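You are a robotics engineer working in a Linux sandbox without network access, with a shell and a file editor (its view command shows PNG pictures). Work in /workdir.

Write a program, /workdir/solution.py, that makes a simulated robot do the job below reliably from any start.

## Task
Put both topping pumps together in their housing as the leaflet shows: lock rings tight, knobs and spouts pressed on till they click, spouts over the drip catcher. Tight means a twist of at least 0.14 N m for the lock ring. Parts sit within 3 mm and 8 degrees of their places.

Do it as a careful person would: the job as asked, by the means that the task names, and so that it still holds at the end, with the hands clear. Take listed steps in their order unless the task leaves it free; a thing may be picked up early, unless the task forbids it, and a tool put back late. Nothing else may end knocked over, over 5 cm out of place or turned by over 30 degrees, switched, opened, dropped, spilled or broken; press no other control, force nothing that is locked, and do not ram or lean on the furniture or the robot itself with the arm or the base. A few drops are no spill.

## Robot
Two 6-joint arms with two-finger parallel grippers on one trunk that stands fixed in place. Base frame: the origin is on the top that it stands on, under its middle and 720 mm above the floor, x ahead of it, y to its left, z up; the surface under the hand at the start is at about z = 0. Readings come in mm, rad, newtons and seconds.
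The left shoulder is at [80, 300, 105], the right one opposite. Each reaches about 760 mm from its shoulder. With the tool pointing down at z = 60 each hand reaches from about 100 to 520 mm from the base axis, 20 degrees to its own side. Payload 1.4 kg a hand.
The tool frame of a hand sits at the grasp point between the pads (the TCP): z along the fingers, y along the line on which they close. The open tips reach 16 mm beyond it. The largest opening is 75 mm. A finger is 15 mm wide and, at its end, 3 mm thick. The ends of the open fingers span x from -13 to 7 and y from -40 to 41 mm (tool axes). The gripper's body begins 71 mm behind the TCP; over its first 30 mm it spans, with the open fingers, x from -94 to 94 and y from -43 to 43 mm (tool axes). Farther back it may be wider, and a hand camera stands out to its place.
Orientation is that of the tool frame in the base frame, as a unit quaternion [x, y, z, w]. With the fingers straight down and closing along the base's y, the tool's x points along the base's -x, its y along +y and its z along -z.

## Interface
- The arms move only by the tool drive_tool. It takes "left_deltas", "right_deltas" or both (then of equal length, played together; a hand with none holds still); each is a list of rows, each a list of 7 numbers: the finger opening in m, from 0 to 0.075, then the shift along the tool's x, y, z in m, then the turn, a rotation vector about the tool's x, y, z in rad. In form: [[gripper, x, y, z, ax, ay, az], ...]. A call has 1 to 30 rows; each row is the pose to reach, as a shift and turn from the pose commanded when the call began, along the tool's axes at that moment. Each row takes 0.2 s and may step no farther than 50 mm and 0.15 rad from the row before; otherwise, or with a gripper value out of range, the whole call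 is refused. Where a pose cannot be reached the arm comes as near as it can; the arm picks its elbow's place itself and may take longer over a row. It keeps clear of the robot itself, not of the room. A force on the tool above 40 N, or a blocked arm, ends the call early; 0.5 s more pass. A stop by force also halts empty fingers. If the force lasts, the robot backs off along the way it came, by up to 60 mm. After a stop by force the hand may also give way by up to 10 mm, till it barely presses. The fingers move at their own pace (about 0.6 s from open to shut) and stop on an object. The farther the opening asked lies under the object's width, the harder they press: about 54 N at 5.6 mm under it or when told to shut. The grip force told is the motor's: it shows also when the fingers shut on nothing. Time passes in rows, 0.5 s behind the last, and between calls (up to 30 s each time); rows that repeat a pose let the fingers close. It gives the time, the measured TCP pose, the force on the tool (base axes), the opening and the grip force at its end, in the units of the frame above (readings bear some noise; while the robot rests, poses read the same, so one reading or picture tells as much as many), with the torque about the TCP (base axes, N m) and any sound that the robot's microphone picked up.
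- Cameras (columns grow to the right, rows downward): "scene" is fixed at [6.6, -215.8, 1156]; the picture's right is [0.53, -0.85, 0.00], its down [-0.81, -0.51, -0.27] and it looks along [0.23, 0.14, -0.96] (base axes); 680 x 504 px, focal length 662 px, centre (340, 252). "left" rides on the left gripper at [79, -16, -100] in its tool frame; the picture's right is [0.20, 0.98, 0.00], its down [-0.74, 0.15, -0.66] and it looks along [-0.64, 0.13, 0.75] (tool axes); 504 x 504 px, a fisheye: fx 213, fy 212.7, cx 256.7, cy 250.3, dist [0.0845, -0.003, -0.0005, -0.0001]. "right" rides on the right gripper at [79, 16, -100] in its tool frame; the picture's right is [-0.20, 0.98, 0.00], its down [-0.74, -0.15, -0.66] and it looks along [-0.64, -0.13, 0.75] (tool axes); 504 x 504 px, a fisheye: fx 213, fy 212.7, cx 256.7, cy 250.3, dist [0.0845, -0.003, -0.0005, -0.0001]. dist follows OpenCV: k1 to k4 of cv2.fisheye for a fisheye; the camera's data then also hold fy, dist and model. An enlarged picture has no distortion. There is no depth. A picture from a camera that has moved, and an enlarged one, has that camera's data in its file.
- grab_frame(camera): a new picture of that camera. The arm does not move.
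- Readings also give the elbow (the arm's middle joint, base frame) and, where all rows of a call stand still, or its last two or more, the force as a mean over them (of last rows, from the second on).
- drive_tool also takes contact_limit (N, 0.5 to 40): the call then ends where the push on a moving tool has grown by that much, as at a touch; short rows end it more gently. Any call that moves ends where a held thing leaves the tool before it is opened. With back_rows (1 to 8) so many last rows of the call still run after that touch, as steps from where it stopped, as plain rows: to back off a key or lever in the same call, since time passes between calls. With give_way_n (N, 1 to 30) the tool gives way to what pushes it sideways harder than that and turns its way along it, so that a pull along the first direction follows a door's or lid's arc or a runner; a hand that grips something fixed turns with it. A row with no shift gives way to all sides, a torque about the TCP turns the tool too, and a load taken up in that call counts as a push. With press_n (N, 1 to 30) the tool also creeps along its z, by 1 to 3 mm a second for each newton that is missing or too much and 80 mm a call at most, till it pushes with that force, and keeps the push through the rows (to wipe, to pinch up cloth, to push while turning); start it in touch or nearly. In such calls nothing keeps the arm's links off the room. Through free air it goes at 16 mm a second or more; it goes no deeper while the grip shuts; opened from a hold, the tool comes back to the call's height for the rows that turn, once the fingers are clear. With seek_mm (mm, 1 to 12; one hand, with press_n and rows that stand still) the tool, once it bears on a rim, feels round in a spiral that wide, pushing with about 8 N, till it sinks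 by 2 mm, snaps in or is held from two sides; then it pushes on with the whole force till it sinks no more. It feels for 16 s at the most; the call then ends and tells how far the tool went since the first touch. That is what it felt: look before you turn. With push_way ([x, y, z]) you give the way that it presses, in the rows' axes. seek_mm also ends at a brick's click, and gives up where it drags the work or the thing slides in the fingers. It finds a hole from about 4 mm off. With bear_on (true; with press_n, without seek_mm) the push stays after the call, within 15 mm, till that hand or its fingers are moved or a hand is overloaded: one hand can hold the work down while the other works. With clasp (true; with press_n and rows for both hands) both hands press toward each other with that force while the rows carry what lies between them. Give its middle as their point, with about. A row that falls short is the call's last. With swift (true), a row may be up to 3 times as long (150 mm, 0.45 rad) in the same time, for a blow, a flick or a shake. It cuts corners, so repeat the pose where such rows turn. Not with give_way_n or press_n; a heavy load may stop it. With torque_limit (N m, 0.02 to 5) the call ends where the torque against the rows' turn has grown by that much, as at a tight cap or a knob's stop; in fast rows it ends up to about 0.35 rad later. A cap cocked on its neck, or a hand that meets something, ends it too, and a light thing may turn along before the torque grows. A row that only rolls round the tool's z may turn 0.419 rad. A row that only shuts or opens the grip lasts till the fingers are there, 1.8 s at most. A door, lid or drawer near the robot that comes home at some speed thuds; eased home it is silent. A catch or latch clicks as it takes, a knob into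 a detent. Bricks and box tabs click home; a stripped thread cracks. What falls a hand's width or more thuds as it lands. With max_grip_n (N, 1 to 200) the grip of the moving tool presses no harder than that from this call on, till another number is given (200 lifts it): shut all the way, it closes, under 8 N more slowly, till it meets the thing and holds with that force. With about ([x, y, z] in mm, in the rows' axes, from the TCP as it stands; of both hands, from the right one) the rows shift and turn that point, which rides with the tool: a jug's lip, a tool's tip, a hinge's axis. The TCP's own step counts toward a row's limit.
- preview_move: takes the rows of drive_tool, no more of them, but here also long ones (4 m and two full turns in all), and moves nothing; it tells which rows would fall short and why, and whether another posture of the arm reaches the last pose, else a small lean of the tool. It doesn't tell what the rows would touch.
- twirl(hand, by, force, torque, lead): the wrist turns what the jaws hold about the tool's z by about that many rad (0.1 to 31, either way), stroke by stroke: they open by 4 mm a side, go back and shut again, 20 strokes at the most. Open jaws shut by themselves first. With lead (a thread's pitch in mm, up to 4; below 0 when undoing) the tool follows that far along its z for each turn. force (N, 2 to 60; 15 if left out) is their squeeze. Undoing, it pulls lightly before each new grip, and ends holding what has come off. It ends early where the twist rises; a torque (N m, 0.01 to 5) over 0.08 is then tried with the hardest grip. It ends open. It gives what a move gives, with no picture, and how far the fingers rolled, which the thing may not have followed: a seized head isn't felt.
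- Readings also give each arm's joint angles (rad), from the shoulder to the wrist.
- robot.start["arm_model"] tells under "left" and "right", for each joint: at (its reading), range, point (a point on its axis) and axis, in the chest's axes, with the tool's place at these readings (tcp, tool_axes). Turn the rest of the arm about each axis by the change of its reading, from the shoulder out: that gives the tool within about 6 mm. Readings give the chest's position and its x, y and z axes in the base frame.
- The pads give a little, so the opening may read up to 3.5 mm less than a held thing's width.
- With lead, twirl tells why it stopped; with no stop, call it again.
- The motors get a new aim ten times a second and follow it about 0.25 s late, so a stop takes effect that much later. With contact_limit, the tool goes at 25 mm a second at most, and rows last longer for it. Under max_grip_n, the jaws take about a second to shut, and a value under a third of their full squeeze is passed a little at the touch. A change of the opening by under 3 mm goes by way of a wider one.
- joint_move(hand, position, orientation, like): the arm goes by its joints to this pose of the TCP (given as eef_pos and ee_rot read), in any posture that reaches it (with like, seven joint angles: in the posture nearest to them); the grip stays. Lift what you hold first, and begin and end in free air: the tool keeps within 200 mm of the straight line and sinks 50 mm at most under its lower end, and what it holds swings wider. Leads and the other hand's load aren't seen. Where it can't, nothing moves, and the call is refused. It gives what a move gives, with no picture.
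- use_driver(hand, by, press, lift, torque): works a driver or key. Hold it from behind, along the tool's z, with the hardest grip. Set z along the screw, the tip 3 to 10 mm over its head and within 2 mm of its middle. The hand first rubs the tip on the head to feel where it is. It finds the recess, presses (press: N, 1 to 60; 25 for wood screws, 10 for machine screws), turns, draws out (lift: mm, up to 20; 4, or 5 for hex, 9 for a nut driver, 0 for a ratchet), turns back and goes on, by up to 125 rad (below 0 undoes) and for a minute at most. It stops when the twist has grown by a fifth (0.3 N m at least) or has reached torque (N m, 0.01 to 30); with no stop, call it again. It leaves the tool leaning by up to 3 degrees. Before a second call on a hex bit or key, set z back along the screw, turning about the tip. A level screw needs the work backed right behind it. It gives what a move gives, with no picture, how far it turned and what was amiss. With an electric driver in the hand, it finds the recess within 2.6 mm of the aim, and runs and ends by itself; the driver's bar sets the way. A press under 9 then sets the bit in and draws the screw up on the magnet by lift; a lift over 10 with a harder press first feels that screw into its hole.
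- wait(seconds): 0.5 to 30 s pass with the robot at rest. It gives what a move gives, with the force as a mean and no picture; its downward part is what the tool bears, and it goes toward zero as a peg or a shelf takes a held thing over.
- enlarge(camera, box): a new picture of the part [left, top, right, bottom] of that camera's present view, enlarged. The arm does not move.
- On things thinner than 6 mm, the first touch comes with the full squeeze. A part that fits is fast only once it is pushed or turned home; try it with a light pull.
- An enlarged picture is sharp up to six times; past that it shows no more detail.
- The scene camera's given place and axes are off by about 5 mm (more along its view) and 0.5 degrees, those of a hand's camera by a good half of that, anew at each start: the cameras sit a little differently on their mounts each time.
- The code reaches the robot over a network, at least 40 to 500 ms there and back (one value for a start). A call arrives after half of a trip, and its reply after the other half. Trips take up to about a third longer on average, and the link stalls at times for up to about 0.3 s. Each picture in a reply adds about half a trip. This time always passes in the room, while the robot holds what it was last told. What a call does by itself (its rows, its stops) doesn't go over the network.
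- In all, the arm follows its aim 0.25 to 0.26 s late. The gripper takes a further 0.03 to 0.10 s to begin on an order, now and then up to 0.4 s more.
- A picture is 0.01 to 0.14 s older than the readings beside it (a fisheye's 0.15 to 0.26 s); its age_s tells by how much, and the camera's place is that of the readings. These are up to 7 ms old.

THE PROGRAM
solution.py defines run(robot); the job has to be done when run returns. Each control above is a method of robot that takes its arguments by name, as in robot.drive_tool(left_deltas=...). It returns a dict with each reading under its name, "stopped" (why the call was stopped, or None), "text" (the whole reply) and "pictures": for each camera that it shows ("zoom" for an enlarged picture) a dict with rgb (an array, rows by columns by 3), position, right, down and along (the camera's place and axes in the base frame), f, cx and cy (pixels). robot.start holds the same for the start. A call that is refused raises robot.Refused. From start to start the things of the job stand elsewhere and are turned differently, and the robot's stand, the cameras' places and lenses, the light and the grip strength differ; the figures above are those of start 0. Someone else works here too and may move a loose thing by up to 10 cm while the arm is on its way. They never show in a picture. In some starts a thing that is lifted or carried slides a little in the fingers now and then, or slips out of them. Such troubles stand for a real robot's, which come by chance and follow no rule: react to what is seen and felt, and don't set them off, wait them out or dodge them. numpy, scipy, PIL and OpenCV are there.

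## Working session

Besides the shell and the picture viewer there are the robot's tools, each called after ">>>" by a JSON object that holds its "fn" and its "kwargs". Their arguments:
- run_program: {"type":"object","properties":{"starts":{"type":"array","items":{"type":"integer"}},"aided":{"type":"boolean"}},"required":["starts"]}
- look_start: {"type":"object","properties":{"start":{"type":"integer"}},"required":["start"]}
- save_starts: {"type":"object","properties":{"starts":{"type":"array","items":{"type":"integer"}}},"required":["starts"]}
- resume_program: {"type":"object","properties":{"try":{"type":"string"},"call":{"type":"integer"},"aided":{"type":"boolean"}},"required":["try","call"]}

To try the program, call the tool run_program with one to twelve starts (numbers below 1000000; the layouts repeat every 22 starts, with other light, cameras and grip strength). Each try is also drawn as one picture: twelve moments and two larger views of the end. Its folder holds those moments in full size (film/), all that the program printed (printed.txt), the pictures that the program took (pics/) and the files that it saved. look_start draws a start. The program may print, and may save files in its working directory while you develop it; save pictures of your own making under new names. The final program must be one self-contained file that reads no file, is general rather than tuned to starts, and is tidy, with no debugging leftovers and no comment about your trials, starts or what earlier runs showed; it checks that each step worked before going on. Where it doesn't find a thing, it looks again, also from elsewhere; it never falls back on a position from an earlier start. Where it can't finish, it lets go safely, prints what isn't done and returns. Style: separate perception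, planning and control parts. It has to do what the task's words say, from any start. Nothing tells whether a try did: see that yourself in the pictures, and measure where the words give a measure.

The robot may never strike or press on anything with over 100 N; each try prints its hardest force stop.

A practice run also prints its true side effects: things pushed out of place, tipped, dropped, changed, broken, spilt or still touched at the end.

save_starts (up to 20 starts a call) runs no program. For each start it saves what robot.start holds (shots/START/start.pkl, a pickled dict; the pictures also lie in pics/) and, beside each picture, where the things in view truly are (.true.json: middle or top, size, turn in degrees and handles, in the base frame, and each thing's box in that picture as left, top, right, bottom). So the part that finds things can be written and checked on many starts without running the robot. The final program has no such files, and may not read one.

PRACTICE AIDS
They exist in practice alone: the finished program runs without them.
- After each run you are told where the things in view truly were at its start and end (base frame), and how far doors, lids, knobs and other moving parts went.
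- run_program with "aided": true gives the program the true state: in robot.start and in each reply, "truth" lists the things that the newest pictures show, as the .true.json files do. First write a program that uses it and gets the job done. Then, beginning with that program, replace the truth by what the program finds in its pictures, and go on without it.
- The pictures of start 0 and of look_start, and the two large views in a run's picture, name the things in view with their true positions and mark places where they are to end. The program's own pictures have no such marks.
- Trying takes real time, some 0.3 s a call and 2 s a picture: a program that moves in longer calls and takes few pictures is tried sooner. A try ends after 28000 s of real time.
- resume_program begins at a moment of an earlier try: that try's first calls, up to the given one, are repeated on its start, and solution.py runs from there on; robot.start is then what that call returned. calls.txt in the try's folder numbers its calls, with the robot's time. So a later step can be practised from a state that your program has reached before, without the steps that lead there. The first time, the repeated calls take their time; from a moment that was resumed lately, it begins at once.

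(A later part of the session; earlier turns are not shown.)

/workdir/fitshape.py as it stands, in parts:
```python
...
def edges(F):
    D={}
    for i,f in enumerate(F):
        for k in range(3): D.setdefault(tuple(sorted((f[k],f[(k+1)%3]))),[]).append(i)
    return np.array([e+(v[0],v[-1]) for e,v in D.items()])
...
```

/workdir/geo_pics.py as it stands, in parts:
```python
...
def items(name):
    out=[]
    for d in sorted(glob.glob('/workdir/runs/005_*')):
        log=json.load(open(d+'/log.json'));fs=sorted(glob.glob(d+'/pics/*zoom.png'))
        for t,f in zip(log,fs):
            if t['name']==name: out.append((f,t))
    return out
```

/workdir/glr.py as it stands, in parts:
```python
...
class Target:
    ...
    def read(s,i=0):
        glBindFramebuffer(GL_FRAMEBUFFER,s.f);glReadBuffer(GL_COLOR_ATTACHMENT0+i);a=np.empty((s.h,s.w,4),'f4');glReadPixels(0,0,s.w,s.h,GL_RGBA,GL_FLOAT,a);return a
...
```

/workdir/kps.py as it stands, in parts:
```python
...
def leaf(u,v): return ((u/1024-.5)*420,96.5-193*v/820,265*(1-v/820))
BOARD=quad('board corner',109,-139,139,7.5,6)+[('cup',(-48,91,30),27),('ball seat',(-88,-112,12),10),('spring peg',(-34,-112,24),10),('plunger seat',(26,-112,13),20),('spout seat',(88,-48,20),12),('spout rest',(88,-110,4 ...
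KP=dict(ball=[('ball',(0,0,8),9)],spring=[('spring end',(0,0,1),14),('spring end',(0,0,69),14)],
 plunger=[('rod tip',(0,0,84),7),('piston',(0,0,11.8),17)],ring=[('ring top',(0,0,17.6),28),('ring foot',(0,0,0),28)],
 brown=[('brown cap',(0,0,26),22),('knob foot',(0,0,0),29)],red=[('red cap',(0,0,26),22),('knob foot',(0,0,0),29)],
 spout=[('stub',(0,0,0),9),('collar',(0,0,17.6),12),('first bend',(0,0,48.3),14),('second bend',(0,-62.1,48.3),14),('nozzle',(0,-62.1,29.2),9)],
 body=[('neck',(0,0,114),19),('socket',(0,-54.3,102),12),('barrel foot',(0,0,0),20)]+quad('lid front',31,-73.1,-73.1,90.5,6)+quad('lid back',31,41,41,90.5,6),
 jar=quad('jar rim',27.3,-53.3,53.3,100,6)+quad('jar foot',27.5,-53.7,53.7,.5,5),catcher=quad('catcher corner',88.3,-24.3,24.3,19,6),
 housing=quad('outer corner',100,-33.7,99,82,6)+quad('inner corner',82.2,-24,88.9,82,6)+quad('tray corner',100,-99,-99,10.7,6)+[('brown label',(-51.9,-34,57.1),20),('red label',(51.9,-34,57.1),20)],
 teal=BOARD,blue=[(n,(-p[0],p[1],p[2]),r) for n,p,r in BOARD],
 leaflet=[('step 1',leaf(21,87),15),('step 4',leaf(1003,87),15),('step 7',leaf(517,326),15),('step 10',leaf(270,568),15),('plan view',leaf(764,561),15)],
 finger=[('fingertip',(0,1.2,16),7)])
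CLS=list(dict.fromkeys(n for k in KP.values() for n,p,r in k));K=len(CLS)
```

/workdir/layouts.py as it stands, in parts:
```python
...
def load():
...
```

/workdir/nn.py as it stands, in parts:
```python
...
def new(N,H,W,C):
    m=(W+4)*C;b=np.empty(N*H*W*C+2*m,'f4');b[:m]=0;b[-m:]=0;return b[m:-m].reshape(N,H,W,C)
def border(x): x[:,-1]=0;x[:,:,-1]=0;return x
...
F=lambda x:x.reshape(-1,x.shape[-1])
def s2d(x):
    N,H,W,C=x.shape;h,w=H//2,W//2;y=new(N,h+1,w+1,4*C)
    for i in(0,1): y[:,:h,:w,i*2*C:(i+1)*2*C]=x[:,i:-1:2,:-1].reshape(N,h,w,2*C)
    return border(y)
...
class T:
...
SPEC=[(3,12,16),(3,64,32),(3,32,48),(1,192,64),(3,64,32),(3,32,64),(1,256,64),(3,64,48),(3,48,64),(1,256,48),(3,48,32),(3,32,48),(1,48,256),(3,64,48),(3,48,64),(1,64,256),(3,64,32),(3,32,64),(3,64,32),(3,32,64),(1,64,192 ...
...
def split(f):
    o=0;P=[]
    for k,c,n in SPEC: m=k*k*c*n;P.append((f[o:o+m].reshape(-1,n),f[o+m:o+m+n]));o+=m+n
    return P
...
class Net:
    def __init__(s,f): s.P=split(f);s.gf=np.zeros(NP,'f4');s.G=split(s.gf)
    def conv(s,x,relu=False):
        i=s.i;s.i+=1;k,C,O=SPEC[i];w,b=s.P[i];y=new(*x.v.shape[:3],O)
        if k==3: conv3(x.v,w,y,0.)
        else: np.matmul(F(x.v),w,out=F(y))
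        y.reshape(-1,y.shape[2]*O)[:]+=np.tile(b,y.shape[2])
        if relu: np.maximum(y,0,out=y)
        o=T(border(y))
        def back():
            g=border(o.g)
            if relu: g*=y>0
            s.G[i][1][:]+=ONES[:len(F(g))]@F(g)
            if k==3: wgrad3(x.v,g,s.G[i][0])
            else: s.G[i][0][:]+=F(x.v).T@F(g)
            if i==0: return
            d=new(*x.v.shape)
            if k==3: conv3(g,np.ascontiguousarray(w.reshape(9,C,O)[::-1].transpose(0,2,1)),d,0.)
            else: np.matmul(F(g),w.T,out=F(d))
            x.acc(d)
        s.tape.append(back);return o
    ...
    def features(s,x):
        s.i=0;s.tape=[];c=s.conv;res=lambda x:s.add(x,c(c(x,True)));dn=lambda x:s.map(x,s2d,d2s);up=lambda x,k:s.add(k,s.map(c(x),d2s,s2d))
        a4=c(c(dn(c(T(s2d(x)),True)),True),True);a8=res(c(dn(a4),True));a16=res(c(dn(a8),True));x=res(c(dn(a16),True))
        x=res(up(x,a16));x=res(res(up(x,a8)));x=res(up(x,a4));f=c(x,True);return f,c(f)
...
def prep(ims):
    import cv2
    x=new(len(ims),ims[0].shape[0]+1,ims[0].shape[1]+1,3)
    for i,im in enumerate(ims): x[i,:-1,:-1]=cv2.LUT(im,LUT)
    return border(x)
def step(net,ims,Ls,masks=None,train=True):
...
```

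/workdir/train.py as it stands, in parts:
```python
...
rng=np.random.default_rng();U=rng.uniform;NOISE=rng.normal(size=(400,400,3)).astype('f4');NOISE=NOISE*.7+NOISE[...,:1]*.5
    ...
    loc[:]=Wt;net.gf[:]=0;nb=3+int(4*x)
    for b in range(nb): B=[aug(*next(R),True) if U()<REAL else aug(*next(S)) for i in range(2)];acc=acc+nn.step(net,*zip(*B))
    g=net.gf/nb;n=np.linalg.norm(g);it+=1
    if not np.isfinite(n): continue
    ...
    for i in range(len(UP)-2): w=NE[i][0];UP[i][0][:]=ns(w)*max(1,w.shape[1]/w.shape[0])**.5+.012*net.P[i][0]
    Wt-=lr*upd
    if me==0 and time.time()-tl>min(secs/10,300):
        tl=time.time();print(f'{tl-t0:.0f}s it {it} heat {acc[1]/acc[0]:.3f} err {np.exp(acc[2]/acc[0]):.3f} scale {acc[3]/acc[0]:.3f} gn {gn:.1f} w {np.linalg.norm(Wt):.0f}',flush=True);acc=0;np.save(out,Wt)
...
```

```bash
mkdir -p /workdir/src && cd /workdir && cat > src/0_models.py <<'E'
"""Puts two topping pumps together in their housing.

The file has five parts:
  MODELS      rigid motions, the arms' kinematics and the shapes of the things
  PERCEPTION  a small network finds marks (corners, tips, mouths) in each picture; one adjustment over
              all pictures places the things and calibrates the cameras and the arms
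  PLANNING    grasps, set-downs for a new grip, and paths that keep clear of everything
  CONTROL     the calls to the robot
  TASK        the leaflet's steps, each one checked before the next
The network's weights stand at the end. Lengths are in mm and angles in rad.
"""
import base64
import heapq
import lzma
from dataclasses import dataclass, field

import cv2
import numpy as np
from scipy import sparse
from scipy.spatial.transform import Rotation

# ======================================================================================================
# MODELS
# ======================================================================================================

inv, norm, PI = np.linalg.inv, np.linalg.norm, np.pi
X, Y, Z = 0, 1, 2
UP = np.array([0.0, 0.0, 1.0])


def unit(v):
    return v / (norm(v, axis=-1, keepdims=True) + 1e-12)


def rigid(rotation=np.eye(3), position=(0, 0, 0)):
    """A 4 x 4 pose, or a stack of them."""
    rotation, position = np.asarray(rotation), np.asarray(position)
    pose = np.zeros(np.broadcast_shapes(rotation.shape[:-2], position.shape[:-1]) + (4, 4))
    pose[..., :3, :3], pose[..., :3, 3], pose[..., 3, 3] = rotation, position, 1
    return pose


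def shift(x=0.0, y=0.0, z=0.0):
    return rigid(position=np.stack(np.broadcast_arrays(x, y, z), -1))


def turn(axis, angle):
    pose = rigid(position=np.zeros(np.shape(angle) + (3,)))
    i, j = (axis + 1) % 3, (axis + 2) % 3
    pose[..., i, i] = pose[..., j, j] = np.cos(angle)
    pose[..., j, i], pose[..., i, j] = np.sin(angle), -np.sin(angle)
    return pose


def to_pose(step):
    """The pose for a shift and a rotation vector, six numbers in all."""
    return rigid(Rotation.from_rotvec(step[..., 3:]).as_matrix(), step[..., :3])


def to_step(pose):
    return np.concatenate([pose[..., :3, 3], Rotation.from_matrix(pose[..., :3, :3]).as_rotvec()], -1)


def nudged(pose, step):
    """The pose after a step in base axes, turning about its own origin."""
    return rigid(to_pose(step)[..., :3, :3] @ pose[:3, :3], pose[:3, 3] + step[..., :3])


def step_between(start, end):
    """The step for which nudged(start, step) is end."""
    return to_step(rigid(end[..., :3, :3] @ start[:3, :3].T, end[..., :3, 3] - start[:3, 3]))


def carry(pose, points):
    """Points (n x 3) taken through a pose, or through each of a stack."""
    return points @ np.swapaxes(pose[..., :3, :3], -1, -2) + pose[..., None, :3, 3]


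def levelling(direction):
    """The shortest turn that brings a direction upright."""
    axis = np.cross(direction, UP) + [1e-9, 0, 0]
    return to_pose(np.r_[0, 0, 0, axis / norm(axis) * np.arctan2(norm(axis), direction[Z])])


def lean(pose):
    """The angle between a pose's z and the vertical."""
    return np.arccos(np.clip(pose[..., Z, Z], -1, 1))


# ---- The arms

HANDS = ("left", "right")
OTHER = {"left": "right", "right": "left"}
MIRROR = {"left": -1, "right": 1}
SHOULDER = {"left": np.array([60, 300, 105.1]), "right": np.array([60, -300, 105.1])}
LINKS = [(Y, (20, 0, 0)), (Y, (0, 0, 264)), (Y, (-60, 0, 245)), (X, (0, 0, 74)), (Z, (0, 0, 0))]
WRIST_TO_TCP = np.array([44, 0, 166.35])
JOINT_RANGE = {"left": np.array([[-3.02, -1.536, 0.035, -1.536, -1.536, -2.059],
                                 [2.58, 2.059, 3.054, 1.536, 1.536, 2.059]]),
               "right": np.array([[-2.58, -1.536, 0.035, -1.536, -1.536, -2.059],
                                  [3.02, 2.059, 3.054, 1.536, 1.536, 2.059]])}


def mirrored(hand, joints):
    """Joint angles of the right arm, or their mirror image for the left one."""
    side = MIRROR[hand]
    return np.asarray(joints, float) * [side, 1, 1, 1, side, side]


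def link_poses(hand, joints):
    """The poses of the six links and of the tool."""
    poses = [shift(*SHOULDER[hand]) @ turn(Z, joints[..., 0])]
    for i, (axis, offset) in enumerate(LINKS, 1):
        poses.append(poses[-1] @ shift(*offset) @ turn(axis, joints[..., i]))
    return poses + [poses[-1] @ shift(*WRIST_TO_TCP)]


def tool_pose(hand, joints):
    return link_poses(hand, joints)[-1]


def solve_joints(hand, tool):
    """Joint angles for tool poses, with the elbow up; NaN beyond reach."""
    wrist = tool[..., :3, 3] - tool[..., :3, :3] @ WRIST_TO_TCP - SHOULDER[hand]
    swing = np.arctan2(wrist[..., Y], wrist[..., X])
    local = turn(Z, -swing) @ tool
    pitch = np.arctan2(local[..., X, Z], local[..., Z, Z]) % (2 * PI)
    out = np.hypot(wrist[..., X], wrist[..., Y]) - 20 - 74 * np.sin(pitch)
    up = wrist[..., Z] - 74 * np.cos(pitch)
    upper, fore = 264, np.hypot(245, 60)
    with np.errstate(invalid="ignore"):
        bend = np.arccos((out ** 2 + up ** 2 - upper ** 2 - fore ** 2) / (2 * upper * fore))
    shoulder = np.arctan2(out, up) - np.arctan2(fore * np.sin(bend), upper + fore * np.cos(bend))
    elbow = bend + np.arctan2(60, 245)
    return np.stack([swing, shoulder, elbow, pitch - shoulder - elbow, np.arcsin(np.clip(-local[..., Y, Z], -1, 1)),
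                     np.arctan2(local[..., Y, X], local[..., Y, Y])], -1)


def joint_room(hand, joints):
    """How far the tightest joint is from the end of its range; below zero where it is out of reach."""
    low, high = JOINT_RANGE[hand]
    return np.nan_to_num(np.minimum(joints - low, high - joints).min(-1), nan=-1)


# ---- The things. Each has its origin at its foot and z up; the front (tray, socket, nozzle) is at -y.

def block(x0, x1, y0, y1, z0, z1, rounding=0.0):
    """A solid: its middle, its half sizes and the radius of its upright edges."""
    return [(x0 + x1) / 2, (y0 + y1) / 2, (z0 + z1) / 2, abs(x1 - x0) / 2, (y1 - y0) / 2, (z1 - z0) / 2, rounding]


def post(radius, z0, z1, x=0.0, y=0.0):
    return block(x - radius, x + radius, y - radius, y + radius, z0, z1, radius)


def corners(name, x, ys, z):
    return [(name, (side * x, y, z)) for side in (-1, 1) for y in ys]


MARKS = ["ball", "spring end", "rod tip", "piston", "ring top", "ring foot", "brown cap", "knob foot", "red cap",
         "stub", "collar", "first bend", "second bend", "nozzle", "neck", "socket", "barrel foot", "lid front",
         "lid back", "jar rim", "jar foot", "catcher corner", "outer corner", "inner corner", "tray corner",
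         "brown label", "red label", "board corner", "cup", "ball seat", "spring peg", "plunger seat", "spout seat",
         "spout rest", "step 1", "step 4", "step 7", "step 10", "plan view", "fingertip"]


class Shape:
    """A kind of thing: the marks seen on it, its solids, and the directions that are up when it rests.

    symmetry tells how many turns about z look alike (0: all). A flat thing never leaves the table's plane."""

    def __init__(self, count, marks, solids, rests=((0, 0, 1),), symmetry=1, flat=False):
        self.count, self.symmetry, self.flat = count, symmetry, flat
        self.mark_ids = np.array([MARKS.index(name) for name, _ in marks])
        self.marks = np.array([point for _, point in marks], float)
        self.solids = np.array(solids, float)
        self.rests = unit(np.array(rests, float))
        around = turn(Z, (np.arange(16) + 0.01) * PI / 8)[:, :2, X]
        self.hull = np.vstack([s[:3] + np.c_[np.sign(around) * (s[3:5] - s[6]) + around * s[6], np.full(16, z)]
                               for s in self.solids for z in (-s[5], s[5])])
        self.middle = (self.hull.min(0) + self.hull.max(0)) / 2
        self.radius = norm(self.hull - self.middle, axis=1).max()

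    def nearest_rest(self, pose):
        """The resting direction that is most nearly up at this pose, in base axes."""
        rests = self.rests
        if self.symmetry == 0:
            rests = carry(turn(Z, np.arctan2(pose[Z, Y], pose[Z, X])), rests)
        rests = rests @ pose[:3, :3].T
        return rests[rests[:, Z].argmax()]


def board_shape(side):
    holders = [("cup", -48, 91, 22, 30), ("ball seat", -88, -112, 9, 12), ("spring peg", -34, -112, 8, 24),
               ("plunger seat", 26, -112, 18, 13), ("spout seat", 88, -48, 10, 20), ("spout rest", 88, -110, 13, 43)]
    return Shape(1, corners("board corner", 109, (-139, 139), 7.5) + [(n, (side * x, y, z)) for n, x, y, _, z in holders],
                 [block(-110, 110, -140, 140, 0, 8)] + [post(r, 8, z + 1, side * x, y) for _, x, y, r, z in holders],
                 flat=True)


def knob_shape(cap):
    return Shape(1, [(cap, (0, 0, 26)), ("knob foot", (0, 0, 0))], [post(9, 0, 12), post(18, 12, 25)],
                 rests=[(0, 0, 1), (1, 0, 0), (0, 0, -1)], symmetry=0)


SHAPES = {
    "housing": Shape(1, corners("outer corner", 100, (-33.7, 99), 82) + corners("inner corner", 82.2, (-24, 88.9), 82)
                     + corners("tray corner", 100, (-99,), 10.7)
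                     + [("brown label", (-51.9, -34, 57.1)), ("red label", (51.9, -34, 57.1))],
                     [block(-100, 100, -33.7, 99, 0, 82), block(-100, 100, -99, -33.7, 0, 10.7)], flat=True),
    "left board": board_shape(-1),
    "right board": board_shape(1),
    "leaflet": Shape(1, [("step 1", (-201.4, 76, 236.9)), ("step 4", (201.4, 76, 236.9)), ("step 7", (2, 19.8, 159.6)),
                         ("step 10", (-99.3, -37.2, 81.4)), ("plan view", (103.4, -35.5, 83.7))],
                     [block(-212, 212, -97 + z * 0.728, 100, 0, z + 12) for z in range(0, 265, 12)], flat=True),
    "jar": Shape(2, corners("jar rim", 27.3, (-53.3, 53.3), 100) + corners("jar foot", 27.5, (-53.7, 53.7), 0.5),
                 [block(-29, 29, -55, 55, 0, 100, 3.5)], rests=[(0, 0, 1), (1, 0, 0), (-1, 0, 0)], symmetry=2),
    "body": Shape(2, [("neck", (0, 0, 114)), ("socket", (0, -54.3, 102)), ("barrel foot", (0, 0, 0))]
                  + corners("lid front", 31, (-73.1,), 90.5) + corners("lid back", 31, (41,), 90.5),
                  [post(16.7, 0, 114), block(-31, 31, -73.1, 41, 88, 90.5), block(-26, 26, -68, 36, 81, 88),
                   post(9.4, 90, 102, y=-54.3), block(-4.5, 4.5, -59, 0, 37, 81)]),
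    "ball": Shape(2, [("ball", (0, 0, 8))], [post(5, 0, 16), post(8, 3, 13)], symmetry=0),
    "spring": Shape(2, [("spring end", (0, 0, 1)), ("spring end", (0, 0, 69))], [post(11.8, 0, 70)],
                    rests=[(0, 0, 1), (1, 0, 0)], symmetry=0),
    "plunger": Shape(2, [("rod tip", (0, 0, 84)), ("piston", (0, 0, 11.8))], [post(12.5, 0, 12), post(5, 12, 84)],
                     rests=[(0, 0, 1), (1, 0, -0.105)], symmetry=0),
    "ring": Shape(2, [("ring top", (0, 0, 17.6)), ("ring foot", (0, 0, 0))], [post(23.5, 0, 17.6)],
                  rests=[(0, 0, 1), (1, 0, 0), (0, 0, -1)], symmetry=0),
    "brown knob": knob_shape("brown cap"),
    "red knob": knob_shape("red cap"),
    "spout": Shape(2, [("stub", (0, 0, 0)), ("collar", (0, 0, 17.6)), ("first bend", (0, 0, 48.3)),
                       ("second bend", (0, -62.1, 48.3)), ("nozzle", (0, -62.1, 29.2))],
                   [post(4.5, 0, 11), post(8.5, 10.6, 24.6), post(6, 24, 48), block(-6, 6, -63, 1, 42.3, 54.3),
                    post(6, 29.2, 48, y=-62.1)], rests=[(1, 0.01, -0.1), (-1, 0.01, -0.1)]),
    "catcher": Shape(1, corners("catcher corner", 88.3, (-24.3, 24.3), 19), [block(-90, 90, -26, 26, 0, 19, 4)],
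                     symmetry=2),
}


@dataclass(eq=False)
class Thing:
    kind: str
    pose: np.ndarray
    since: int = 0               # the first picture that shows it where it is now
    belief: tuple = None         # (pose, spread): what is known of its place without pictures
    fitted: bool = False         # it has been put into the housing
    hand: str = None             # the hand that holds it
    in_hand: np.ndarray = None   # its pose in that hand's tool frame
    failed_grasps: list = field(default_factory=list)

    @property
    def shape(self):
        return SHAPES[self.kind]

    @property
    def middle(self):
        return self.pose[:3, :3] @ self.shape.middle + self.pose[:3, 3]


E
cat train1.log; cat data/log11 | tail -1
```

```text
8 203.03029227256775
```

```bash
cd /workdir && cat > src/1_perception.py <<'E'
# ======================================================================================================
# PERCEPTION
# ======================================================================================================

class Detector:
    """A U-shaped network that finds the marks in a picture that is free of local stretch."""

    LAYERS = [(3, 12, 16), (3, 64, 32), (3, 32, 48), (1, 192, 64), (3, 64, 32), (3, 32, 64), (1, 256, 64),
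              (3, 64, 48), (3, 48, 64), (1, 256, 48), (3, 48, 32), (3, 32, 48), (1, 48, 256), (3, 64, 48),
              (3, 48, 64), (1, 64, 256), (3, 64, 32), (3, 32, 64), (3, 64, 32), (3, 32, 64), (1, 64, 192),
              (3, 48, 32), (3, 32, 48), (1, 48, 96), (1, 96, len(MARKS)), (1, 96, 4 * len(MARKS))]

    def __init__(self):
        data, at, self.layers = lzma.decompress(base64.b64decode(WEIGHTS)), 0, []
        for size, inputs, outputs in self.LAYERS:
            count = size * size * inputs * outputs
            scale, bias = np.frombuffer(data, "<f4", 2 * outputs, at).reshape(2, -1)
            weights = np.frombuffer(data, "i1", count, at + 8 * outputs).reshape(-1, outputs)
            self.layers.append((size, weights * scale, bias))
            at += 8 * outputs + count

    def features(self, rgb):
        layers = iter(self.layers)

        def linear(x):
            size, weights, bias = next(layers)
            h, w = x.shape[:2]
            if size == 3:
                padded = np.pad(x, ((1, 1), (1, 1), (0, 0)))
                x = np.lib.stride_tricks.sliding_window_view(padded, (3, 3, x.shape[2]))
            return (x.reshape(h * w, -1) @ weights + bias).reshape(h, w, -1)

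        def layer(x):
            return np.maximum(linear(x), 0)

        def refine(x):
            return x + linear(layer(x))

        def halve(x):
            h, w = x.shape[0] // 2, x.shape[1] // 2
            return layer(x.reshape(h, 2, w, -1).swapaxes(1, 2).reshape(h, w, -1))

        def double(x):
            h, w = x.shape[:2]
            return linear(x).reshape(h, w, 2, -1).swapaxes(1, 2).reshape(2 * h, 2 * w, -1)

        fine = layer(halve(halve((np.sqrt(rgb.astype("f4") / 255 + 0.03) - 0.7) * 4)))
        middle = refine(halve(fine))
        coarse = refine(halve(middle))
        coarse = refine(coarse + double(refine(halve(coarse))))
        middle = refine(refine(middle + double(coarse)))
        features = layer(refine(fine + double(middle)))
        return features, linear(features)

    def find(self, rgb):
        """For each mark seen: its number, pixel, pixel error, mm per pixel and likelihood."""
        features, heat = self.features(np.pad(rgb, ((0, -rgb.shape[0] % 32), (0, -rgb.shape[1] % 32), (0, 0)), "edge"))
        heat = 1 / (1 + np.exp(-heat.clip(-30, 30)))
        mass = heat[1:, 1:] + heat[1:, :-1] + heat[:-1, 1:] + heat[:-1, :-1]
        row, column, mark = np.nonzero((mass > 0.2) & (mass == cv2.dilate(mass, np.ones((3, 3)))))
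        rows, columns = row[:, None] + [0, 0, 1, 1], column[:, None] + [0, 1, 0, 1]
        _, weights, bias = self.layers[-1]
        out = (features[rows, columns] @ weights + bias).reshape(-1, 4, len(MARKS), 4)[np.arange(len(mark)), :, mark]
        out[..., :2] += np.stack([columns, rows], -1)
        total = mass[row, column, mark]
        out = (out * heat[rows, columns, mark[:, None], None]).sum(1) / total[:, None]
        return mark, out[:, :2] * 4 + 1.5, 0.05 + np.exp(out[:, 2]), np.exp(out[:, 3]), np.minimum(total, 1)


SIGHTING = np.dtype([("mark", int), ("view", int), ("origin", float, 3), ("ray", float, 3), ("blur", float),
                     ("range", float), ("trust", float)])


def camera_pose(picture):
    axes = np.array([picture["right"], picture["down"], picture["along"]]).T
    return rigid(Rotation.from_matrix(axes).as_matrix(), picture["position"])


def lens_radius(picture, angle):
    """How far from the picture's centre, in focal lengths, a ray at this angle to the axis lands."""
    if picture.get("model") == "fisheye":
        return angle * (1 + sum(k * angle ** (2 * i + 2) for i, k in enumerate(picture["dist"])))
    return np.tan(np.minimum(angle, 1.5))


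def lens(picture):
    return np.array([picture["f"], picture.get("fy", picture["f"])]), np.array([picture["cx"], picture["cy"]]) - 0.5


def pixels_of(picture, points):
    focal, centre = lens(picture)
    angle = np.arctan2(norm(points[..., :2], axis=-1), points[..., Z])
    return centre + focal * unit(points[..., :2]) * lens_radius(picture, angle)[..., None]


def rays_of(picture, pixels):
    focal, centre = lens(picture)
    plane, angles = (pixels - centre) / focal, np.linspace(0, 1.5, 1500)
    angle = np.interp(norm(plane, axis=-1), lens_radius(picture, angles), angles)[..., None]
    return np.concatenate([unit(plane) * np.sin(angle), np.cos(angle)], -1)


def in_picture(picture, points, border=0):
    pixels = pixels_of(picture, points)
    inside = (pixels > border) & (pixels < np.array(picture["rgb"].shape[1::-1]) - 1 - border)
    return inside.all(-1) & (unit(points)[..., Z] > 0.45 + border / 250)


def unstretched(picture):
    """The picture as a stereographic fisheye would show it, so that a ball is round everywhere."""
    if picture.get("model") == "fisheye":
        return picture
    height, width = picture["rgb"].shape[:2]
    out = dict(picture, model="fisheye", dist=[1 / 12, 1 / 120])
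    outline = pixels_of(out, rays_of(picture, np.mgrid[0:width:9j, 0:height:9j].reshape(2, -1).T))
    out["cx"], out["cy"] = [picture["cx"], picture["cy"]] - outline.min(0)
    grid = np.stack(np.meshgrid(*[np.arange(int(n)) for n in np.ptp(outline, axis=0)]), -1)
    out["rgb"] = cv2.remap(picture["rgb"], pixels_of(picture, rays_of(out, grid)).astype("f4"), None,
                           cv2.INTER_CUBIC, borderMode=cv2.BORDER_REPLICATE)
    return out


class View:
    """One picture: its marks as rays, and where the camera stood."""

    def __init__(self, number, camera, picture, detector, posture):
        self.number, self.camera, self.picture, self.posture = number, camera, picture, posture
        self.given = self.pose = camera_pose(picture)
        self.own = np.zeros(6)   # what the calibration leaves unexplained, in standard deviations
        self.matches = {}        # thing -> (its marks, their sightings)
        round_picture = unstretched(picture)
        mark, pixel, error, scale, trust = detector.find(round_picture["rgb"])
        seen = np.zeros(len(mark), SIGHTING)
        seen["mark"], seen["view"], seen["trust"], seen["ray"] = mark, number, trust, rays_of(round_picture, pixel)
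        pixel_angle = (1 + seen["ray"][:, Z]) / 2 / picture["f"]
        seen["blur"], seen["range"] = 1.6 * error * pixel_angle / np.sqrt(trust), scale / pixel_angle
        self.seen = seen[in_picture(picture, seen["ray"], 4)]

    def sightings(self, of=None):
        """In base axes: the marks that no thing accounts for, and those of the given one."""
        free = np.ones(len(self.seen), bool)
        for thing, (_, sightings) in self.matches.items():
            free[sightings] = thing is of
        return placed(self.seen[free], self.pose)

    def covers(self, point):
        return in_picture(self.picture, carry(inv(self.pose), point[None]), 15)[0]


def placed(sightings, pose):
    sightings = sightings.copy()
    sightings["origin"], sightings["ray"] = carry(pose, sightings["origin"]), sightings["ray"] @ pose[:3, :3].T
    return sightings


def agreement(points, sightings, slack):
    """From 0 to 1: how well each point lies on its sighting's ray, at the distance that its size suggests."""
    offset = points - sightings["origin"]
    along = np.maximum((offset * sightings["ray"]).sum(-1), 1)
    aside = ((offset ** 2).sum(-1) - along ** 2) / (slack ** 2 + (2 * sightings["blur"] * along) ** 2)
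    return np.exp(-0.5 * aside - 0.5 * (np.log(along / sightings["range"]) / 0.3) ** 4)


def lever(offsets):
    """How points at these offsets move under a small step of their frame (n x 3 x 6)."""
    return np.concatenate([np.broadcast_to(np.eye(3), (len(offsets), 3, 3)), np.cross(offsets[:, None], np.eye(3))], -1)


def ray_errors(points, sightings, slack=0.0):
    """The matrices that weigh a point's distance from its ray, less for strays, and those distances."""
    offset, ray = points - sightings["origin"], sightings["ray"]
    spread = np.sqrt((sightings["blur"] * norm(offset, axis=1)) ** 2 + 0.25 ** 2 + slack ** 2)
    weigh = (np.eye(3) - ray[:, :, None] * ray[:, None]) / spread[:, None, None]
    weigh /= np.sqrt(1 + ((weigh @ offset[..., None]) ** 2).sum(1, keepdims=True) / 5)
    return weigh, (weigh @ offset[..., None])[..., 0]


def best_pairs(points, marks, sightings, slack):
    """Points and sightings that are each other's best match, and how well they agree."""
    if not len(sightings) or not len(points):
        return np.zeros(0, int), np.zeros(0, int), np.zeros(0)
    table = agreement(points[:, None], sightings, slack) * (marks[:, None] == sightings["mark"])
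    i, j = np.nonzero((table > 0.05) & (table == table.max(0)) & (table == table.max(1, keepdims=True)))
    return i, j, table[i, j]


def fit_pose(shape, pose, sightings, prior, slacks=(8, 8, 5, 3, 2, 1.5, 1.5)):
    """Fits a thing to sightings, with prior(pose) giving further equations. Gives the pose and its support."""
    sightings = sightings[np.isin(sightings["mark"], shape.mark_ids)]
    by_view = [sightings[sightings["view"] == view] for view in np.unique(sightings["view"])]
    support = 0.0
    for slack in slacks:
        points, (rows, values), support = carry(pose, shape.marks), prior(pose), 0.0
        for seen in by_view:
            i, j, agree = best_pairs(points, shape.mark_ids, seen, slack)
            weigh, error = ray_errors(points[i], seen[j], (slack - 1.5) / 3)
            rows = np.vstack([rows, (weigh @ lever(points[i] - pose[:3, 3])).reshape(-1, 6)])
            values = np.r_[values, -error.ravel()]
            support += agree @ seen["trust"][j]
        pose = nudged(pose, np.linalg.solve(rows.T @ rows + np.diag([1e-3] * 3 + [2] * 3), rows.T @ values))
    return pose, support


def near_to(expected, spread):
    """The prior that a pose lies within the given spreads of the expected one."""
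    return lambda pose: (np.diag(1 / np.array(spread)), step_between(pose, expected) / spread)


class SceneCamera:
    """How the fixed camera differs from its given place."""
    SPREAD = np.array([8, 8, 12, 0.012, 0.012, 0.012])

    def __init__(self):
        self.values = np.zeros(6)

    def pose(self, view, values, own):
        return view.given @ to_pose((values + 0.002 * own) * self.SPREAD)


class HandCamera:
    """How an arm and its camera differ from their readings."""
    SPREAD = np.array([20, 20, 20, 0.06, 0.06, 0.06])

    def __init__(self, hand):
        self.hand, self.values = hand, np.zeros(6)

    def pose(self, view, values, own):
        return view.given @ to_pose((values * .01 + own) * self.SPREAD)


class World:
    """All that the pictures have shown: where the things are, and where the cameras and hands truly were."""

    def __init__(self):
        self.detector = Detector()
        self.cameras = {"scene": SceneCamera(), **{hand: HandCamera(hand) for hand in HANDS}}
        self.doubt = {name: np.eye(len(camera.values)) for name, camera in self.cameras.items()}
        self.things, self.views, self.count = [], [], 0
        self.random = np.random.default_rng(0)

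    def all(self, kind):
        return [thing for thing in self.things if thing.kind == kind]

    def add_view(self, camera, picture, posture=None):
        view = View(self.count, camera, picture, self.detector, posture)
        self.count += 1
        self.views.append(view)
        self.register(view)
        return view

    def floor(self, points):
        """The height of the table, or of a drying board, under each point."""
        height = np.zeros(points.shape[:-1])
        for board in self.all("left board") + self.all("right board"):
            height[(abs(carry(inv(board.pose), points)[..., :2]) < board.shape.solids[0, 3:5]).all(-1)] = 8
        return height

    def resting(self, shape):
        """The prior of a loose thing: it touches what is under it, and mostly rests in one of its usual ways."""
        def prior(pose):
            hull = carry(pose, shape.hull)
            foot = hull[hull[:, Z] < hull[:, Z].min() + 1]
            floors = self.floor(np.vstack([foot + (x, y, 0) for x in (-4, 4) for y in (-4, 4)])) * (not shape.flat)
            drops = floors - foot[:, Z].mean()
            rows = np.vstack([lever(foot - pose[:3, 3]).mean(0)[Z], np.eye(6)[3:5]])
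            values = np.r_[drops[abs(drops).argmin()], np.cross(shape.nearest_rest(pose), UP)[:2]]
            tilt = 1e-4 if len(shape.marks) == 1 else np.hypot(0.008, norm(values[1:]) / 1.8)
            spread = np.array([0.02, 1e-4, 1e-4] if shape.flat else [np.hypot(0.5, values[0] / 1.8), tilt, tilt])
            return rows / spread[:, None], values / spread
        return prior

    def prior(self, thing):
        return near_to(*thing.belief) if thing.belief else self.resting(thing.shape)

    def landmarks(self, view):
        """The marks of all things that stood still since this view: owners, numbers, kinds of mark, places."""
        things = [thing for thing in self.things if thing.since <= view.number and not thing.hand]
        return (np.array([thing for thing in things for _ in thing.shape.marks], object),
                np.array([i for thing in things for i in range(len(thing.shape.marks))], int),
                np.array([mark for thing in things for mark in thing.shape.mark_ids], int),
                np.vstack([carry(thing.pose, thing.shape.marks) for thing in things] + [np.zeros((0, 3))]))

    def locate(self, view):
        """Sets a view's pose from the calibration; gives its slopes by the shared and the view's own values."""
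        camera = self.cameras[view.camera]
        values = np.r_[camera.values, view.own]
        values = np.vstack([values, values + 1e-4 * np.eye(len(values))])
        poses = camera.pose(view, values[:, :-6], values[:, -6:])
        view.pose = poses[0]
        return step_between(poses[0], poses[1:]).T / 1e-4

    def register(self, view):
        """Matches a view's marks to the known things, however unsure the camera's pose still is."""
        view.own, view.matches = np.zeros(6), {}
        slopes = self.locate(view)
        doubt = slopes[:, :-6] @ self.doubt[view.camera] @ slopes[:, :-6].T + 2 * slopes[:, -6:] @ slopes[:, -6:].T
        doubt += np.diag([1] * 3 + [1e-5] * 3)
        _, _, marks, points = self.landmarks(view)
        seen = view.sightings()
        i, j = np.nonzero(marks[:, None] == seen["mark"])
        levers = lever(points[i] - view.pose[:3, 3])
        near = agreement(points[i], seen[j], 1.3 * np.sqrt(np.einsum("nij,jk,nik->n", levers, doubt, levers))) > 0.1
        points, seen, levers = points[i[near]], seen[j[near]], levers[near]
        if len(points) < 3:
            return
        weigh, error = ray_errors(points, seen, 1e3)
        rows = weigh @ levers
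        normal, pull = 3e5 * np.swapaxes(rows, 1, 2) @ rows, 3e5 * np.einsum("nij,ni->nj", rows, error)
        picks = self.random.choice(len(points), (400, 3), p=seen["trust"] / seen["trust"].sum())
        steps = np.linalg.solve(normal[picks].sum(1) + inv(doubt), pull[picks].sum(1)[..., None])[..., 0]
        steps[0] = 0
        poses = nudged(view.pose, steps)
        votes = agreement(carry(view.pose @ inv(poses), points), seen, 2.5) @ seen["trust"]
        view.pose = poses[np.argmax(votes - 0.1 * ((steps @ inv(doubt)) * steps).sum(1))]
        self.match(view, 3)
        view.own = np.linalg.lstsq(slopes[:, -6:], step_between(poses[0], view.pose))[0]

    def match(self, view, slack=1.5):
        owners, numbers, marks, points = self.landmarks(view)
        i, j, _ = best_pairs(points, marks, placed(view.seen, view.pose), slack)
        view.matches = {thing: (numbers[i][owners[i] == thing], j[owners[i] == thing])
                        for thing in dict.fromkeys(owners[i])}

    def adjust(self, rounds=3):
        """Bundle adjustment of the things, the calibration and each view, matching the marks anew each round."""
        things = [thing for thing in self.things if not thing.hand]
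        sizes = {name: len(camera.values) for name, camera in self.cameras.items()}
        sizes.update((key, 6) for key in self.views + things)
        ends = np.cumsum(list(sizes.values()))
        slot = {key: np.arange(end - size, end) for (key, size), end in zip(sizes.items(), ends)}
        for slack in np.linspace(1, 0, rounds):
            normal, pull = np.zeros((ends[-1], ends[-1])), np.zeros(ends[-1])

            def add(columns, rows, values):
                normal[np.ix_(columns, columns)] += rows.T @ rows
                pull[columns] += rows.T @ values

            for name, camera in self.cameras.items():
                add(slot[name], np.eye(sizes[name]), -camera.values)
            for thing in things:
                add(slot[thing], *self.prior(thing)(thing.pose))
                add(slot[thing], np.diag([0.01] * 3 + [1] * 3), np.zeros(6))
            for view in self.views:
                add(slot[view], np.eye(6), -view.own)
                if view.matches:
                    add(np.concatenate([slot[key] for key in (view.camera, view, *view.matches)]),
                        *self.equations(view, slack))
            doubt = inv(normal)
            step = doubt @ pull
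            for name, camera in self.cameras.items():
                camera.values = camera.values + step[slot[name]]
                self.doubt[name] = doubt[np.ix_(slot[name], slot[name])]
            for thing in things:
                thing.pose = nudged(thing.pose, step[slot[thing]])
            for view in self.views:
                view.own = view.own + step[slot[view]]
                self.locate(view)
                self.match(view, 1.5 + slack)

    def equations(self, view, slack):
        """A view's equations in its camera's values, its own, and the steps of the things that it shows."""
        slopes = self.locate(view)
        points = [carry(thing.pose, thing.shape.marks[i]) for thing, (i, _) in view.matches.items()]
        seen = placed(view.seen[np.concatenate([j for _, j in view.matches.values()])], view.pose)
        weigh, error = ray_errors(np.vstack(points), seen, slack)
        by_thing = block_diag(*[lever(p - thing.pose[:3, 3]).reshape(-1, 6) for p, thing in zip(points, view.matches)])
        rows = np.concatenate([-lever(np.vstack(points) - view.pose[:3, 3]) @ slopes,
                               by_thing.reshape(len(seen), 3, -1)], -1)
        return (weigh @ rows).reshape(3 * len(seen), -1), -error.ravel()

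    def propose(self, kind, sightings):
        """The best place for a thing of this kind among these sightings, and its support."""
        shape = SHAPES[kind]
        sightings = sightings[np.isin(sightings["mark"], shape.mark_ids)]
        best = None, 0.0
        if sightings["trust"].sum() < enough_support(shape):
            return best
        turns, usual = trial_turns(kind)
        marks = carry(turns, shape.marks)
        heights = marks[..., Z] - carry(turns, shape.hull)[..., Z].min(1, keepdims=True)
        i, j = np.nonzero(shape.mark_ids[:, None] == sightings["mark"])
        groups = np.flatnonzero(np.diff(i, prepend=-1) | np.diff(sightings["view"][j], prepend=-1))
        seeds = sightings[sightings["ray"][:, Z] < -0.1]
        trials = []
        for seed in seeds[np.argsort(seeds["ray"][:, Z] - 3 * seeds["trust"])[:8]]:
            for k in np.flatnonzero(shape.mark_ids == seed["mark"]):
                points = seed["origin"] + np.outer((heights[:, k] + 3 - seed["origin"][Z]) / seed["ray"][Z], seed["ray"])
                origins = points - marks[:, k]
                agree = agreement(marks[:, i] + origins[:, None], sightings[j], 4 + shape.radius / 12)
                votes = np.maximum.reduceat(agree * sightings["trust"][j], groups, axis=1).sum(1)
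                votes *= np.where(usual, 1, 0.7) * on_table(origins)
                trials.append((votes.max(), shift(*origins[votes.argmax()]) @ turns[votes.argmax()]))
        for votes, pose in sorted(trials, key=lambda trial: -trial[0])[:3]:
            if votes > 0.4 * enough_support(shape):
                pose, support = fit_pose(shape, pose, sightings, self.resting(shape))
                if support > max(best[1] * 1.05, enough_support(shape)):
                    best = pose, support
        return best

    def discover(self, views):
        """Adds the things that are still missing, as far as these views show them."""
        for kind, shape in SHAPES.items():
            while len(self.all(kind)) < shape.count:
                pose, _ = self.propose(kind, np.concatenate([view.sightings() for view in views]))
                if pose is None:
                    break
                self.things.append(Thing(kind, pose, views[0].number))
                for view in views:
                    self.match(view, 3)


def enough_support(shape):
    return min(0.65 * len(shape.marks), 2.2)


def on_table(points):
    return (points[..., X] > -150) & (points[..., X] < 700) & (abs(points[..., Y]) < 900)


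@cache
def trial_turns(kind):
    """Orientations to try for a thing, and which of them are its usual ways to rest."""
    shape = SHAPES[kind]
    ups = list(shape.rests)
    if len(shape.marks) == 1:
        return np.eye(4)[None], np.ones(1, bool)
    if not shape.flat:
        ups += [(turn(Z, side) @ turn(Y, tilt))[:3, Z] for tilt in (0.45, 0.9, 1.35, 1.8, 2.25)
                for side in np.arange(1 if shape.symmetry == 0 else 10) * PI / 5]
    turns = turn(Z, np.arange(24) * PI / 12) @ np.array([levelling(up) for up in ups])[:, None]
    return turns.reshape(-1, 4, 4), np.arange(24 * len(ups)) < 24 * len(shape.rests)


E
sed -i 's/^from scipy import sparse/from scipy.linalg import block_diag/; s/^from dataclasses import dataclass, field/from dataclasses import dataclass, field\nfrom functools import cache/' src/0_models.py
cat > build.py <<'E'
"build.py [weights.npy] -> sol.py (whole program)"
import sys,glob,lzma,base64,os,numpy as np,textwrap
if len(sys.argv)>1:
    import nn
    out=b'';P=nn.split(np.load(sys.argv[1]));k=float(sys.argv[2]) if len(sys.argv)>2 else 7
    for i,(w,b) in enumerate(P):
        fine=k*(5 if i in(0,23,24,25) else 2.5 if i in(1,2,3,20,21,22) else 1);s=np.maximum(np.sqrt((w*w).mean(0))/fine,abs(w).max(0)/127).astype('<f4')+1e-12
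        out+=s.tobytes()+b.astype('<f4').tobytes()+np.round(w/s).astype('i1').tobytes()
    t=base64.b64encode(lzma.compress(out,filters=[dict(id=lzma.FILTER_LZMA2,preset=9,lc=0,lp=0,pb=0,dict_size=1<<20)])).decode()
    open('/workdir/weights.txt','w').write('# The detector\'s weights, layer by layer: scales and biases as floats, then the weights as bytes.\nWEIGHTS = """\n'+'\n'.join(t[i:i+120] for i in range(0,len(t),120))+'\n"""\n')
s=''.join(open(f).read() for f in sorted(glob.glob('/workdir/src/*.py')))+open('/workdir/weights.txt').read()
open('/workdir/sol.py','w').write(s);print('sol.py',len(s))
E
sleep 500; cat train1.log
```

```text
150s it 1053 heat 4.945 err 1.716 scale 0.346 gn 142.4 w 78
300s it 2118 heat 4.489 err 1.623 scale 0.321 gn 148.0 w 87
450s it 3232 heat 4.207 err 1.543 scale 0.302 gn 137.6 w 98
600s it 4059 heat 3.972 err 1.485 scale 0.283 gn 141.5 w 93
```

```bash
cd /workdir && cat > /tmp/dead.py <<'E'
import sys;sys.path.insert(0,'/workdir')
import nn,numpy as np,pickle,cv2
w=np.load(sys.argv[1]);net=nn.Net(w);d=pickle.load(open('data/s11_0.pkl','rb'))[::60]
ims=[cv2.imdecode(np.frombuffer(j,'u1'),1)[...,::-1].copy() for j,L in d]
oc=net.conv
def c(x,relu=False):
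    o=oc(x,relu);v=o.v[:,:-1,:-1].reshape(-1,o.v.shape[-1]);W,b=net.P[net.i-1]
    print(net.i-1,nn.SPEC[net.i-1],f'rms {np.sqrt((v*v).mean()):.2f} std {v.std(0).mean():.2f} w {np.sqrt((W*W).sum(0).mean()):.2f} b {b.mean():.2f}',f'act {(v>0).mean():.2f} dead {((v>0).mean(0)<.001).mean():.2f}' if relu else '');return o
net.conv=c;net.features(nn.prep(ims));print(np.sqrt((net.P[-1][0]**2).sum(0).mean()))
E
OPENBLAS_NUM_THREADS=1 python3 /tmp/dead.py w1.npy
```

```text
0 (3, 12, 16) rms 0.38 std 0.35 w 1.54 b -0.19 act 0.29 dead 0.00
1 (3, 64, 32) rms 0.42 std 0.34 w 1.75 b 0.17 act 0.49 dead 0.00
2 (3, 32, 48) rms 0.36 std 0.28 w 1.62 b 0.14 act 0.28 dead 0.00
3 (1, 192, 64) rms 0.11 std 0.06 w 1.43 b -0.15 act 0.06 dead 0.38
4 (3, 64, 32) rms 0.07 std 0.05 w 1.82 b -0.09 act 0.11 dead 0.06
5 (3, 32, 64) rms 0.16 std 0.11 w 1.45 b 0.02 
6 (1, 256, 64) rms 0.00 std 0.00 w 1.43 b -0.16 act 0.00 dead 1.00
7 (3, 64, 48) rms 0.00 std 0.00 w 2.40 b -0.16 act 0.00 dead 1.00
8 (3, 48, 64) rms 0.05 std 0.00 w 3.67 b 0.02 
9 (1, 256, 48) rms 0.00 std 0.00 w 1.83 b -0.12 act 0.00 dead 1.00
10 (3, 48, 32) rms 0.00 std 0.00 w 3.80 b -0.12 act 0.00 dead 1.00
11 (3, 32, 48) rms 0.02 std 0.00 w 4.79 b 0.00 
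12 (1, 48, 256) rms 0.03 std 0.00 w 0.42 b 0.00 
13 (3, 64, 48) rms 0.00 std 0.00 w 2.46 b -0.13 act 0.00 dead 1.00
14 (3, 48, 64) rms 0.05 std 0.00 w 3.11 b -0.02 
15 (1, 64, 256) rms 0.04 std 0.01 w 0.40 b -0.00 
16 (3, 64, 32) rms 0.00 std 0.00 w 1.88 b -0.11 act 0.00 dead 1.00
17 (3, 32, 64) rms 0.06 std 0.00 w 1.95 b -0.02 
18 (3, 64, 32) rms 0.05 std 0.04 w 1.96 b -0.14 act 0.03 dead 0.28
19 (3, 32, 64) rms 0.12 std 0.08 w 1.42 b -0.04 
20 (1, 64, 192) rms 0.20 std 0.16 w 0.90 b -0.06 
21 (3, 48, 32) rms 0.42 std 0.32 w 1.68 b -0.04 act 0.26 dead 0.00
22 (3, 32, 48) rms 0.81 std 0.68 w 1.38 b -0.01 
23 (1, 48, 96) rms 0.79 std 0.48 w 1.05 b 0.04 act 0.44 dead 0.00
24 (1, 96, 40) rms 13.92 std 2.86 w 2.80 b -8.15 
0.5072188
```

```bash
cd /workdir && pkill -f train.py; kill -- -2499 2>/dev/null; python3 - <<'E'
s=open('nn.py').read()
s=s.replace("s.G=split(s.gf)","s.G=split(s.gf);s.track=0;s.mu=[0]*len(SPEC);s.rate=[.3]*len(SPEC);s.lev=[0]*len(SPEC)")
s=s.replace("        if relu: np.maximum(y,0,out=y)\n","""        if s.track:
            a=s.track;st=max(1,y.shape[1]//12);s.mu[i]=(1-a)*s.mu[i]+a*F(x.v[:,:-1:st,:-1:st]).mean(0)
            if relu: v=F(y[:,:-1:st,:-1:st]);s.rate[i]=(1-a)*s.rate[i]+a*(v>0).mean(0);s.lev[i]=v.std(0).mean()
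        if relu: np.maximum(y,0,out=y)
""")
s=s.replace("a4=c(c(dn(c(T(s2d(x)),True)),True),True);a8=res(c(dn(a4),True));a16=res(c(dn(a8),True));x=res(c(dn(a16),True))","a4=c(c(dn(c(T(s2d(x)),True)),True),True);a8=res(c(dn(a4),True));a16=res(c(dn(a8),True));x=res(c(dn(a16),True))")
open('nn.py','w').write(s)
s=open('train.py').read()
s=s.replace("for b in range(nb): B=","for b in range(nb): net.track=max(1/(it+1),.03)*(b==0);B=")
s=s.replace("    g=net.gf/nb;","""    net.mu[-1]=net.mu[-2];MU=[np.tile(m,sp[0]**2).astype('f4') for m,sp in zip(net.mu,nn.SPEC)]
    for (w,b),m in zip(net.G,MU): w-=m[:,None]*b
    g=net.gf/nb;""")
s=s.replace("    Wt-=lr*upd\n","""    gs=np.vstack(net.G[-1]).reshape(97,-1,4).sum(1);ms=.9*ms+.1*gs;vs=.99*vs+.01*gs*gs;us=np.tile(ms/(np.sqrt(vs/(1-.99**it))+1e-6),nn.K)*.2
    UP[-1][0][:]=.4*UP[-1][0]+us[:-1];UP[-1][1][:]=.4*UP[-1][1]+us[-1]
    for i,((w,b),m) in enumerate(zip(UP,MU)): b-=m@w+net.lev[i]*np.maximum(0,1-net.rate[i]/.06)*1.5
    Wt-=lr*upd
""").replace("gn=None\n","gn=None;ms=vs=0\n")
open('train.py','w').write(s)
E
export OPENBLAS_NUM_THREADS=1; python3 train.py /tmp/w.npy 200 0.01 1; python3 /tmp/dead.py /tmp/w.npy
```

```text
20s it 158 heat 7.099 err 1.827 scale 0.423 gn 94.3 w 60
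40s it 317 heat 5.630 err 1.843 scale 0.374 gn 129.9 w 62
60s it 455 heat 5.108 err 1.758 scale 0.350 gn 130.0 w 63
80s it 567 heat 4.673 err 1.686 scale 0.321 gn 132.7 w 63
100s it 673 heat 4.473 err 1.640 scale 0.302 gn 137.3 w 63
120s it 759 heat 4.346 err 1.567 scale 0.285 gn 129.2 w 63
141s it 847 heat 4.159 err 1.513 scale 0.264 gn 130.3 w 63
161s it 927 heat 4.064 err 1.524 scale 0.256 gn 127.2 w 63
181s it 999 heat 3.957 err 1.462 scale 0.244 gn 123.0 w 62
0 (3, 12, 16) rms 0.63 std 0.54 w 1.68 b 0.05 act 0.52 dead 0.00
1 (3, 64, 32) rms 1.11 std 0.77 w 1.52 b 0.69 act 0.69 dead 0.00
2 (3, 32, 48) rms 1.05 std 0.72 w 1.20 b 1.20 act 0.54 dead 0.00
3 (1, 192, 64) rms 0.72 std 0.45 w 1.11 b 0.71 act 0.40 dead 0.00
4 (3, 64, 32) rms 0.77 std 0.53 w 1.46 b 0.57 act 0.51 dead 0.00
5 (3, 32, 64) rms 0.56 std 0.47 w 0.73 b -0.02 
6 (1, 256, 64) rms 0.43 std 0.28 w 1.07 b 0.10 act 0.28 dead 0.00
7 (3, 64, 48) rms 0.34 std 0.20 w 1.46 b -0.28 act 0.30 dead 0.00
8 (3, 48, 64) rms 0.32 std 0.23 w 0.76 b 0.06 
9 (1, 256, 48) rms 0.24 std 0.15 w 1.13 b -0.09 act 0.20 dead 0.00
10 (3, 48, 32) rms 0.37 std 0.16 w 1.47 b -0.09 act 0.35 dead 0.00
11 (3, 32, 48) rms 0.31 std 0.23 w 0.77 b 0.00 
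12 (1, 48, 256) rms 0.25 std 0.21 w 0.71 b -0.02 
13 (3, 64, 48) rms 0.30 std 0.21 w 1.44 b -0.62 act 0.19 dead 0.00
14 (3, 48, 64) rms 0.41 std 0.24 w 0.78 b 0.07 
15 (1, 64, 256) rms 0.39 std 0.31 w 0.60 b 0.03 
16 (3, 64, 32) rms 0.56 std 0.50 w 1.44 b -0.23 act 0.19 dead 0.00
17 (3, 32, 64) rms 0.57 std 0.48 w 0.79 b -0.08 
18 (3, 64, 32) rms 0.83 std 0.60 w 1.41 b -0.30 act 0.26 dead 0.00
19 (3, 32, 64) rms 0.82 std 0.56 w 0.73 b -0.19 
20 (1, 64, 192) rms 0.82 std 0.60 w 0.52 b -0.05 
21 (3, 48, 32) rms 2.08 std 1.31 w 1.48 b 0.60 act 0.47 dead 0.00
22 (3, 32, 48) rms 2.10 std 1.74 w 0.83 b 0.14 
23 (1, 48, 96) rms 3.26 std 1.58 w 1.11 b -0.09 act 0.48 dead 0.00
24 (1, 96, 40) rms 14.08 std 3.00 w 0.86 b -5.51 
0.14518847
```

```bash
cd /workdir && export OPENBLAS_NUM_THREADS=1; python3 - <<'E'
import nn,numpy as np,pickle,cv2
w=np.load('/tmp/w.npy');net=nn.Net(w);d=pickle.load(open('data/s11_0.pkl','rb'))[5:7];rng=np.random.default_rng(0)
x=nn.prep([cv2.imdecode(np.frombuffer(j,'u1'),1) for j,L in d])
f,h=net.features(x);R=nn.new(*h.v.shape);R[:]=rng.normal(size=R.shape);nn.border(R);R0=R.astype('f8');h.g=R
while net.tape: net.tape.pop()()
for i in range(25):
    g=net.G[i][0].copy();n=np.linalg.norm(g);v=[]
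    for s in(1,-1): net.P[i][0][:]+=s*1e-3*g/n;v.append((net.features(x)[1].v*R0).sum());net.P[i][0][:]-=s*1e-3*g/n
    print(i,round((v[0]-v[1])/2e-3/n,3),end='; ')
E
python3 train.py /tmp/w2.npy 540 0.01 1 /tmp/w.npy
```

```text
0 0.998; 1 1.0; 2 0.996; 3 0.995; 4 0.995; 5 0.997; 6 0.996; 7 0.995; 8 0.999; 9 1.0; 10 1.001; 11 0.999; 12 1.001; 13 0.996; 14 1.0; 15 1.0; 16 1.0; 17 1.0; 18 1.0; 19 0.999; 20 0.999; 21 0.999; 22 0.999; 23 1.0; 24 1.0; 54s it 409 heat 4.326 err 1.612 scale 0.299 gn 169.3 w 66
108s it 847 heat 4.305 err 1.620 scale 0.302 gn 166.2 w 72
162s it 1190 heat 4.071 err 1.585 scale 0.280 gn 149.5 w 73
216s it 1506 heat 3.890 err 1.522 scale 0.262 gn 149.5 w 73
270s it 1830 heat 3.806 err 1.481 scale 0.252 gn 146.5 w 73
324s it 2114 heat 3.614 err 1.435 scale 0.232 gn 139.5 w 74
379s it 2380 heat 3.513 err 1.391 scale 0.223 gn 143.7 w 73
433s it 2669 heat 3.423 err 1.362 scale 0.215 gn 134.1 w 73
487s it 2881 heat 3.303 err 1.319 scale 0.203 gn 133.5 w 72
```

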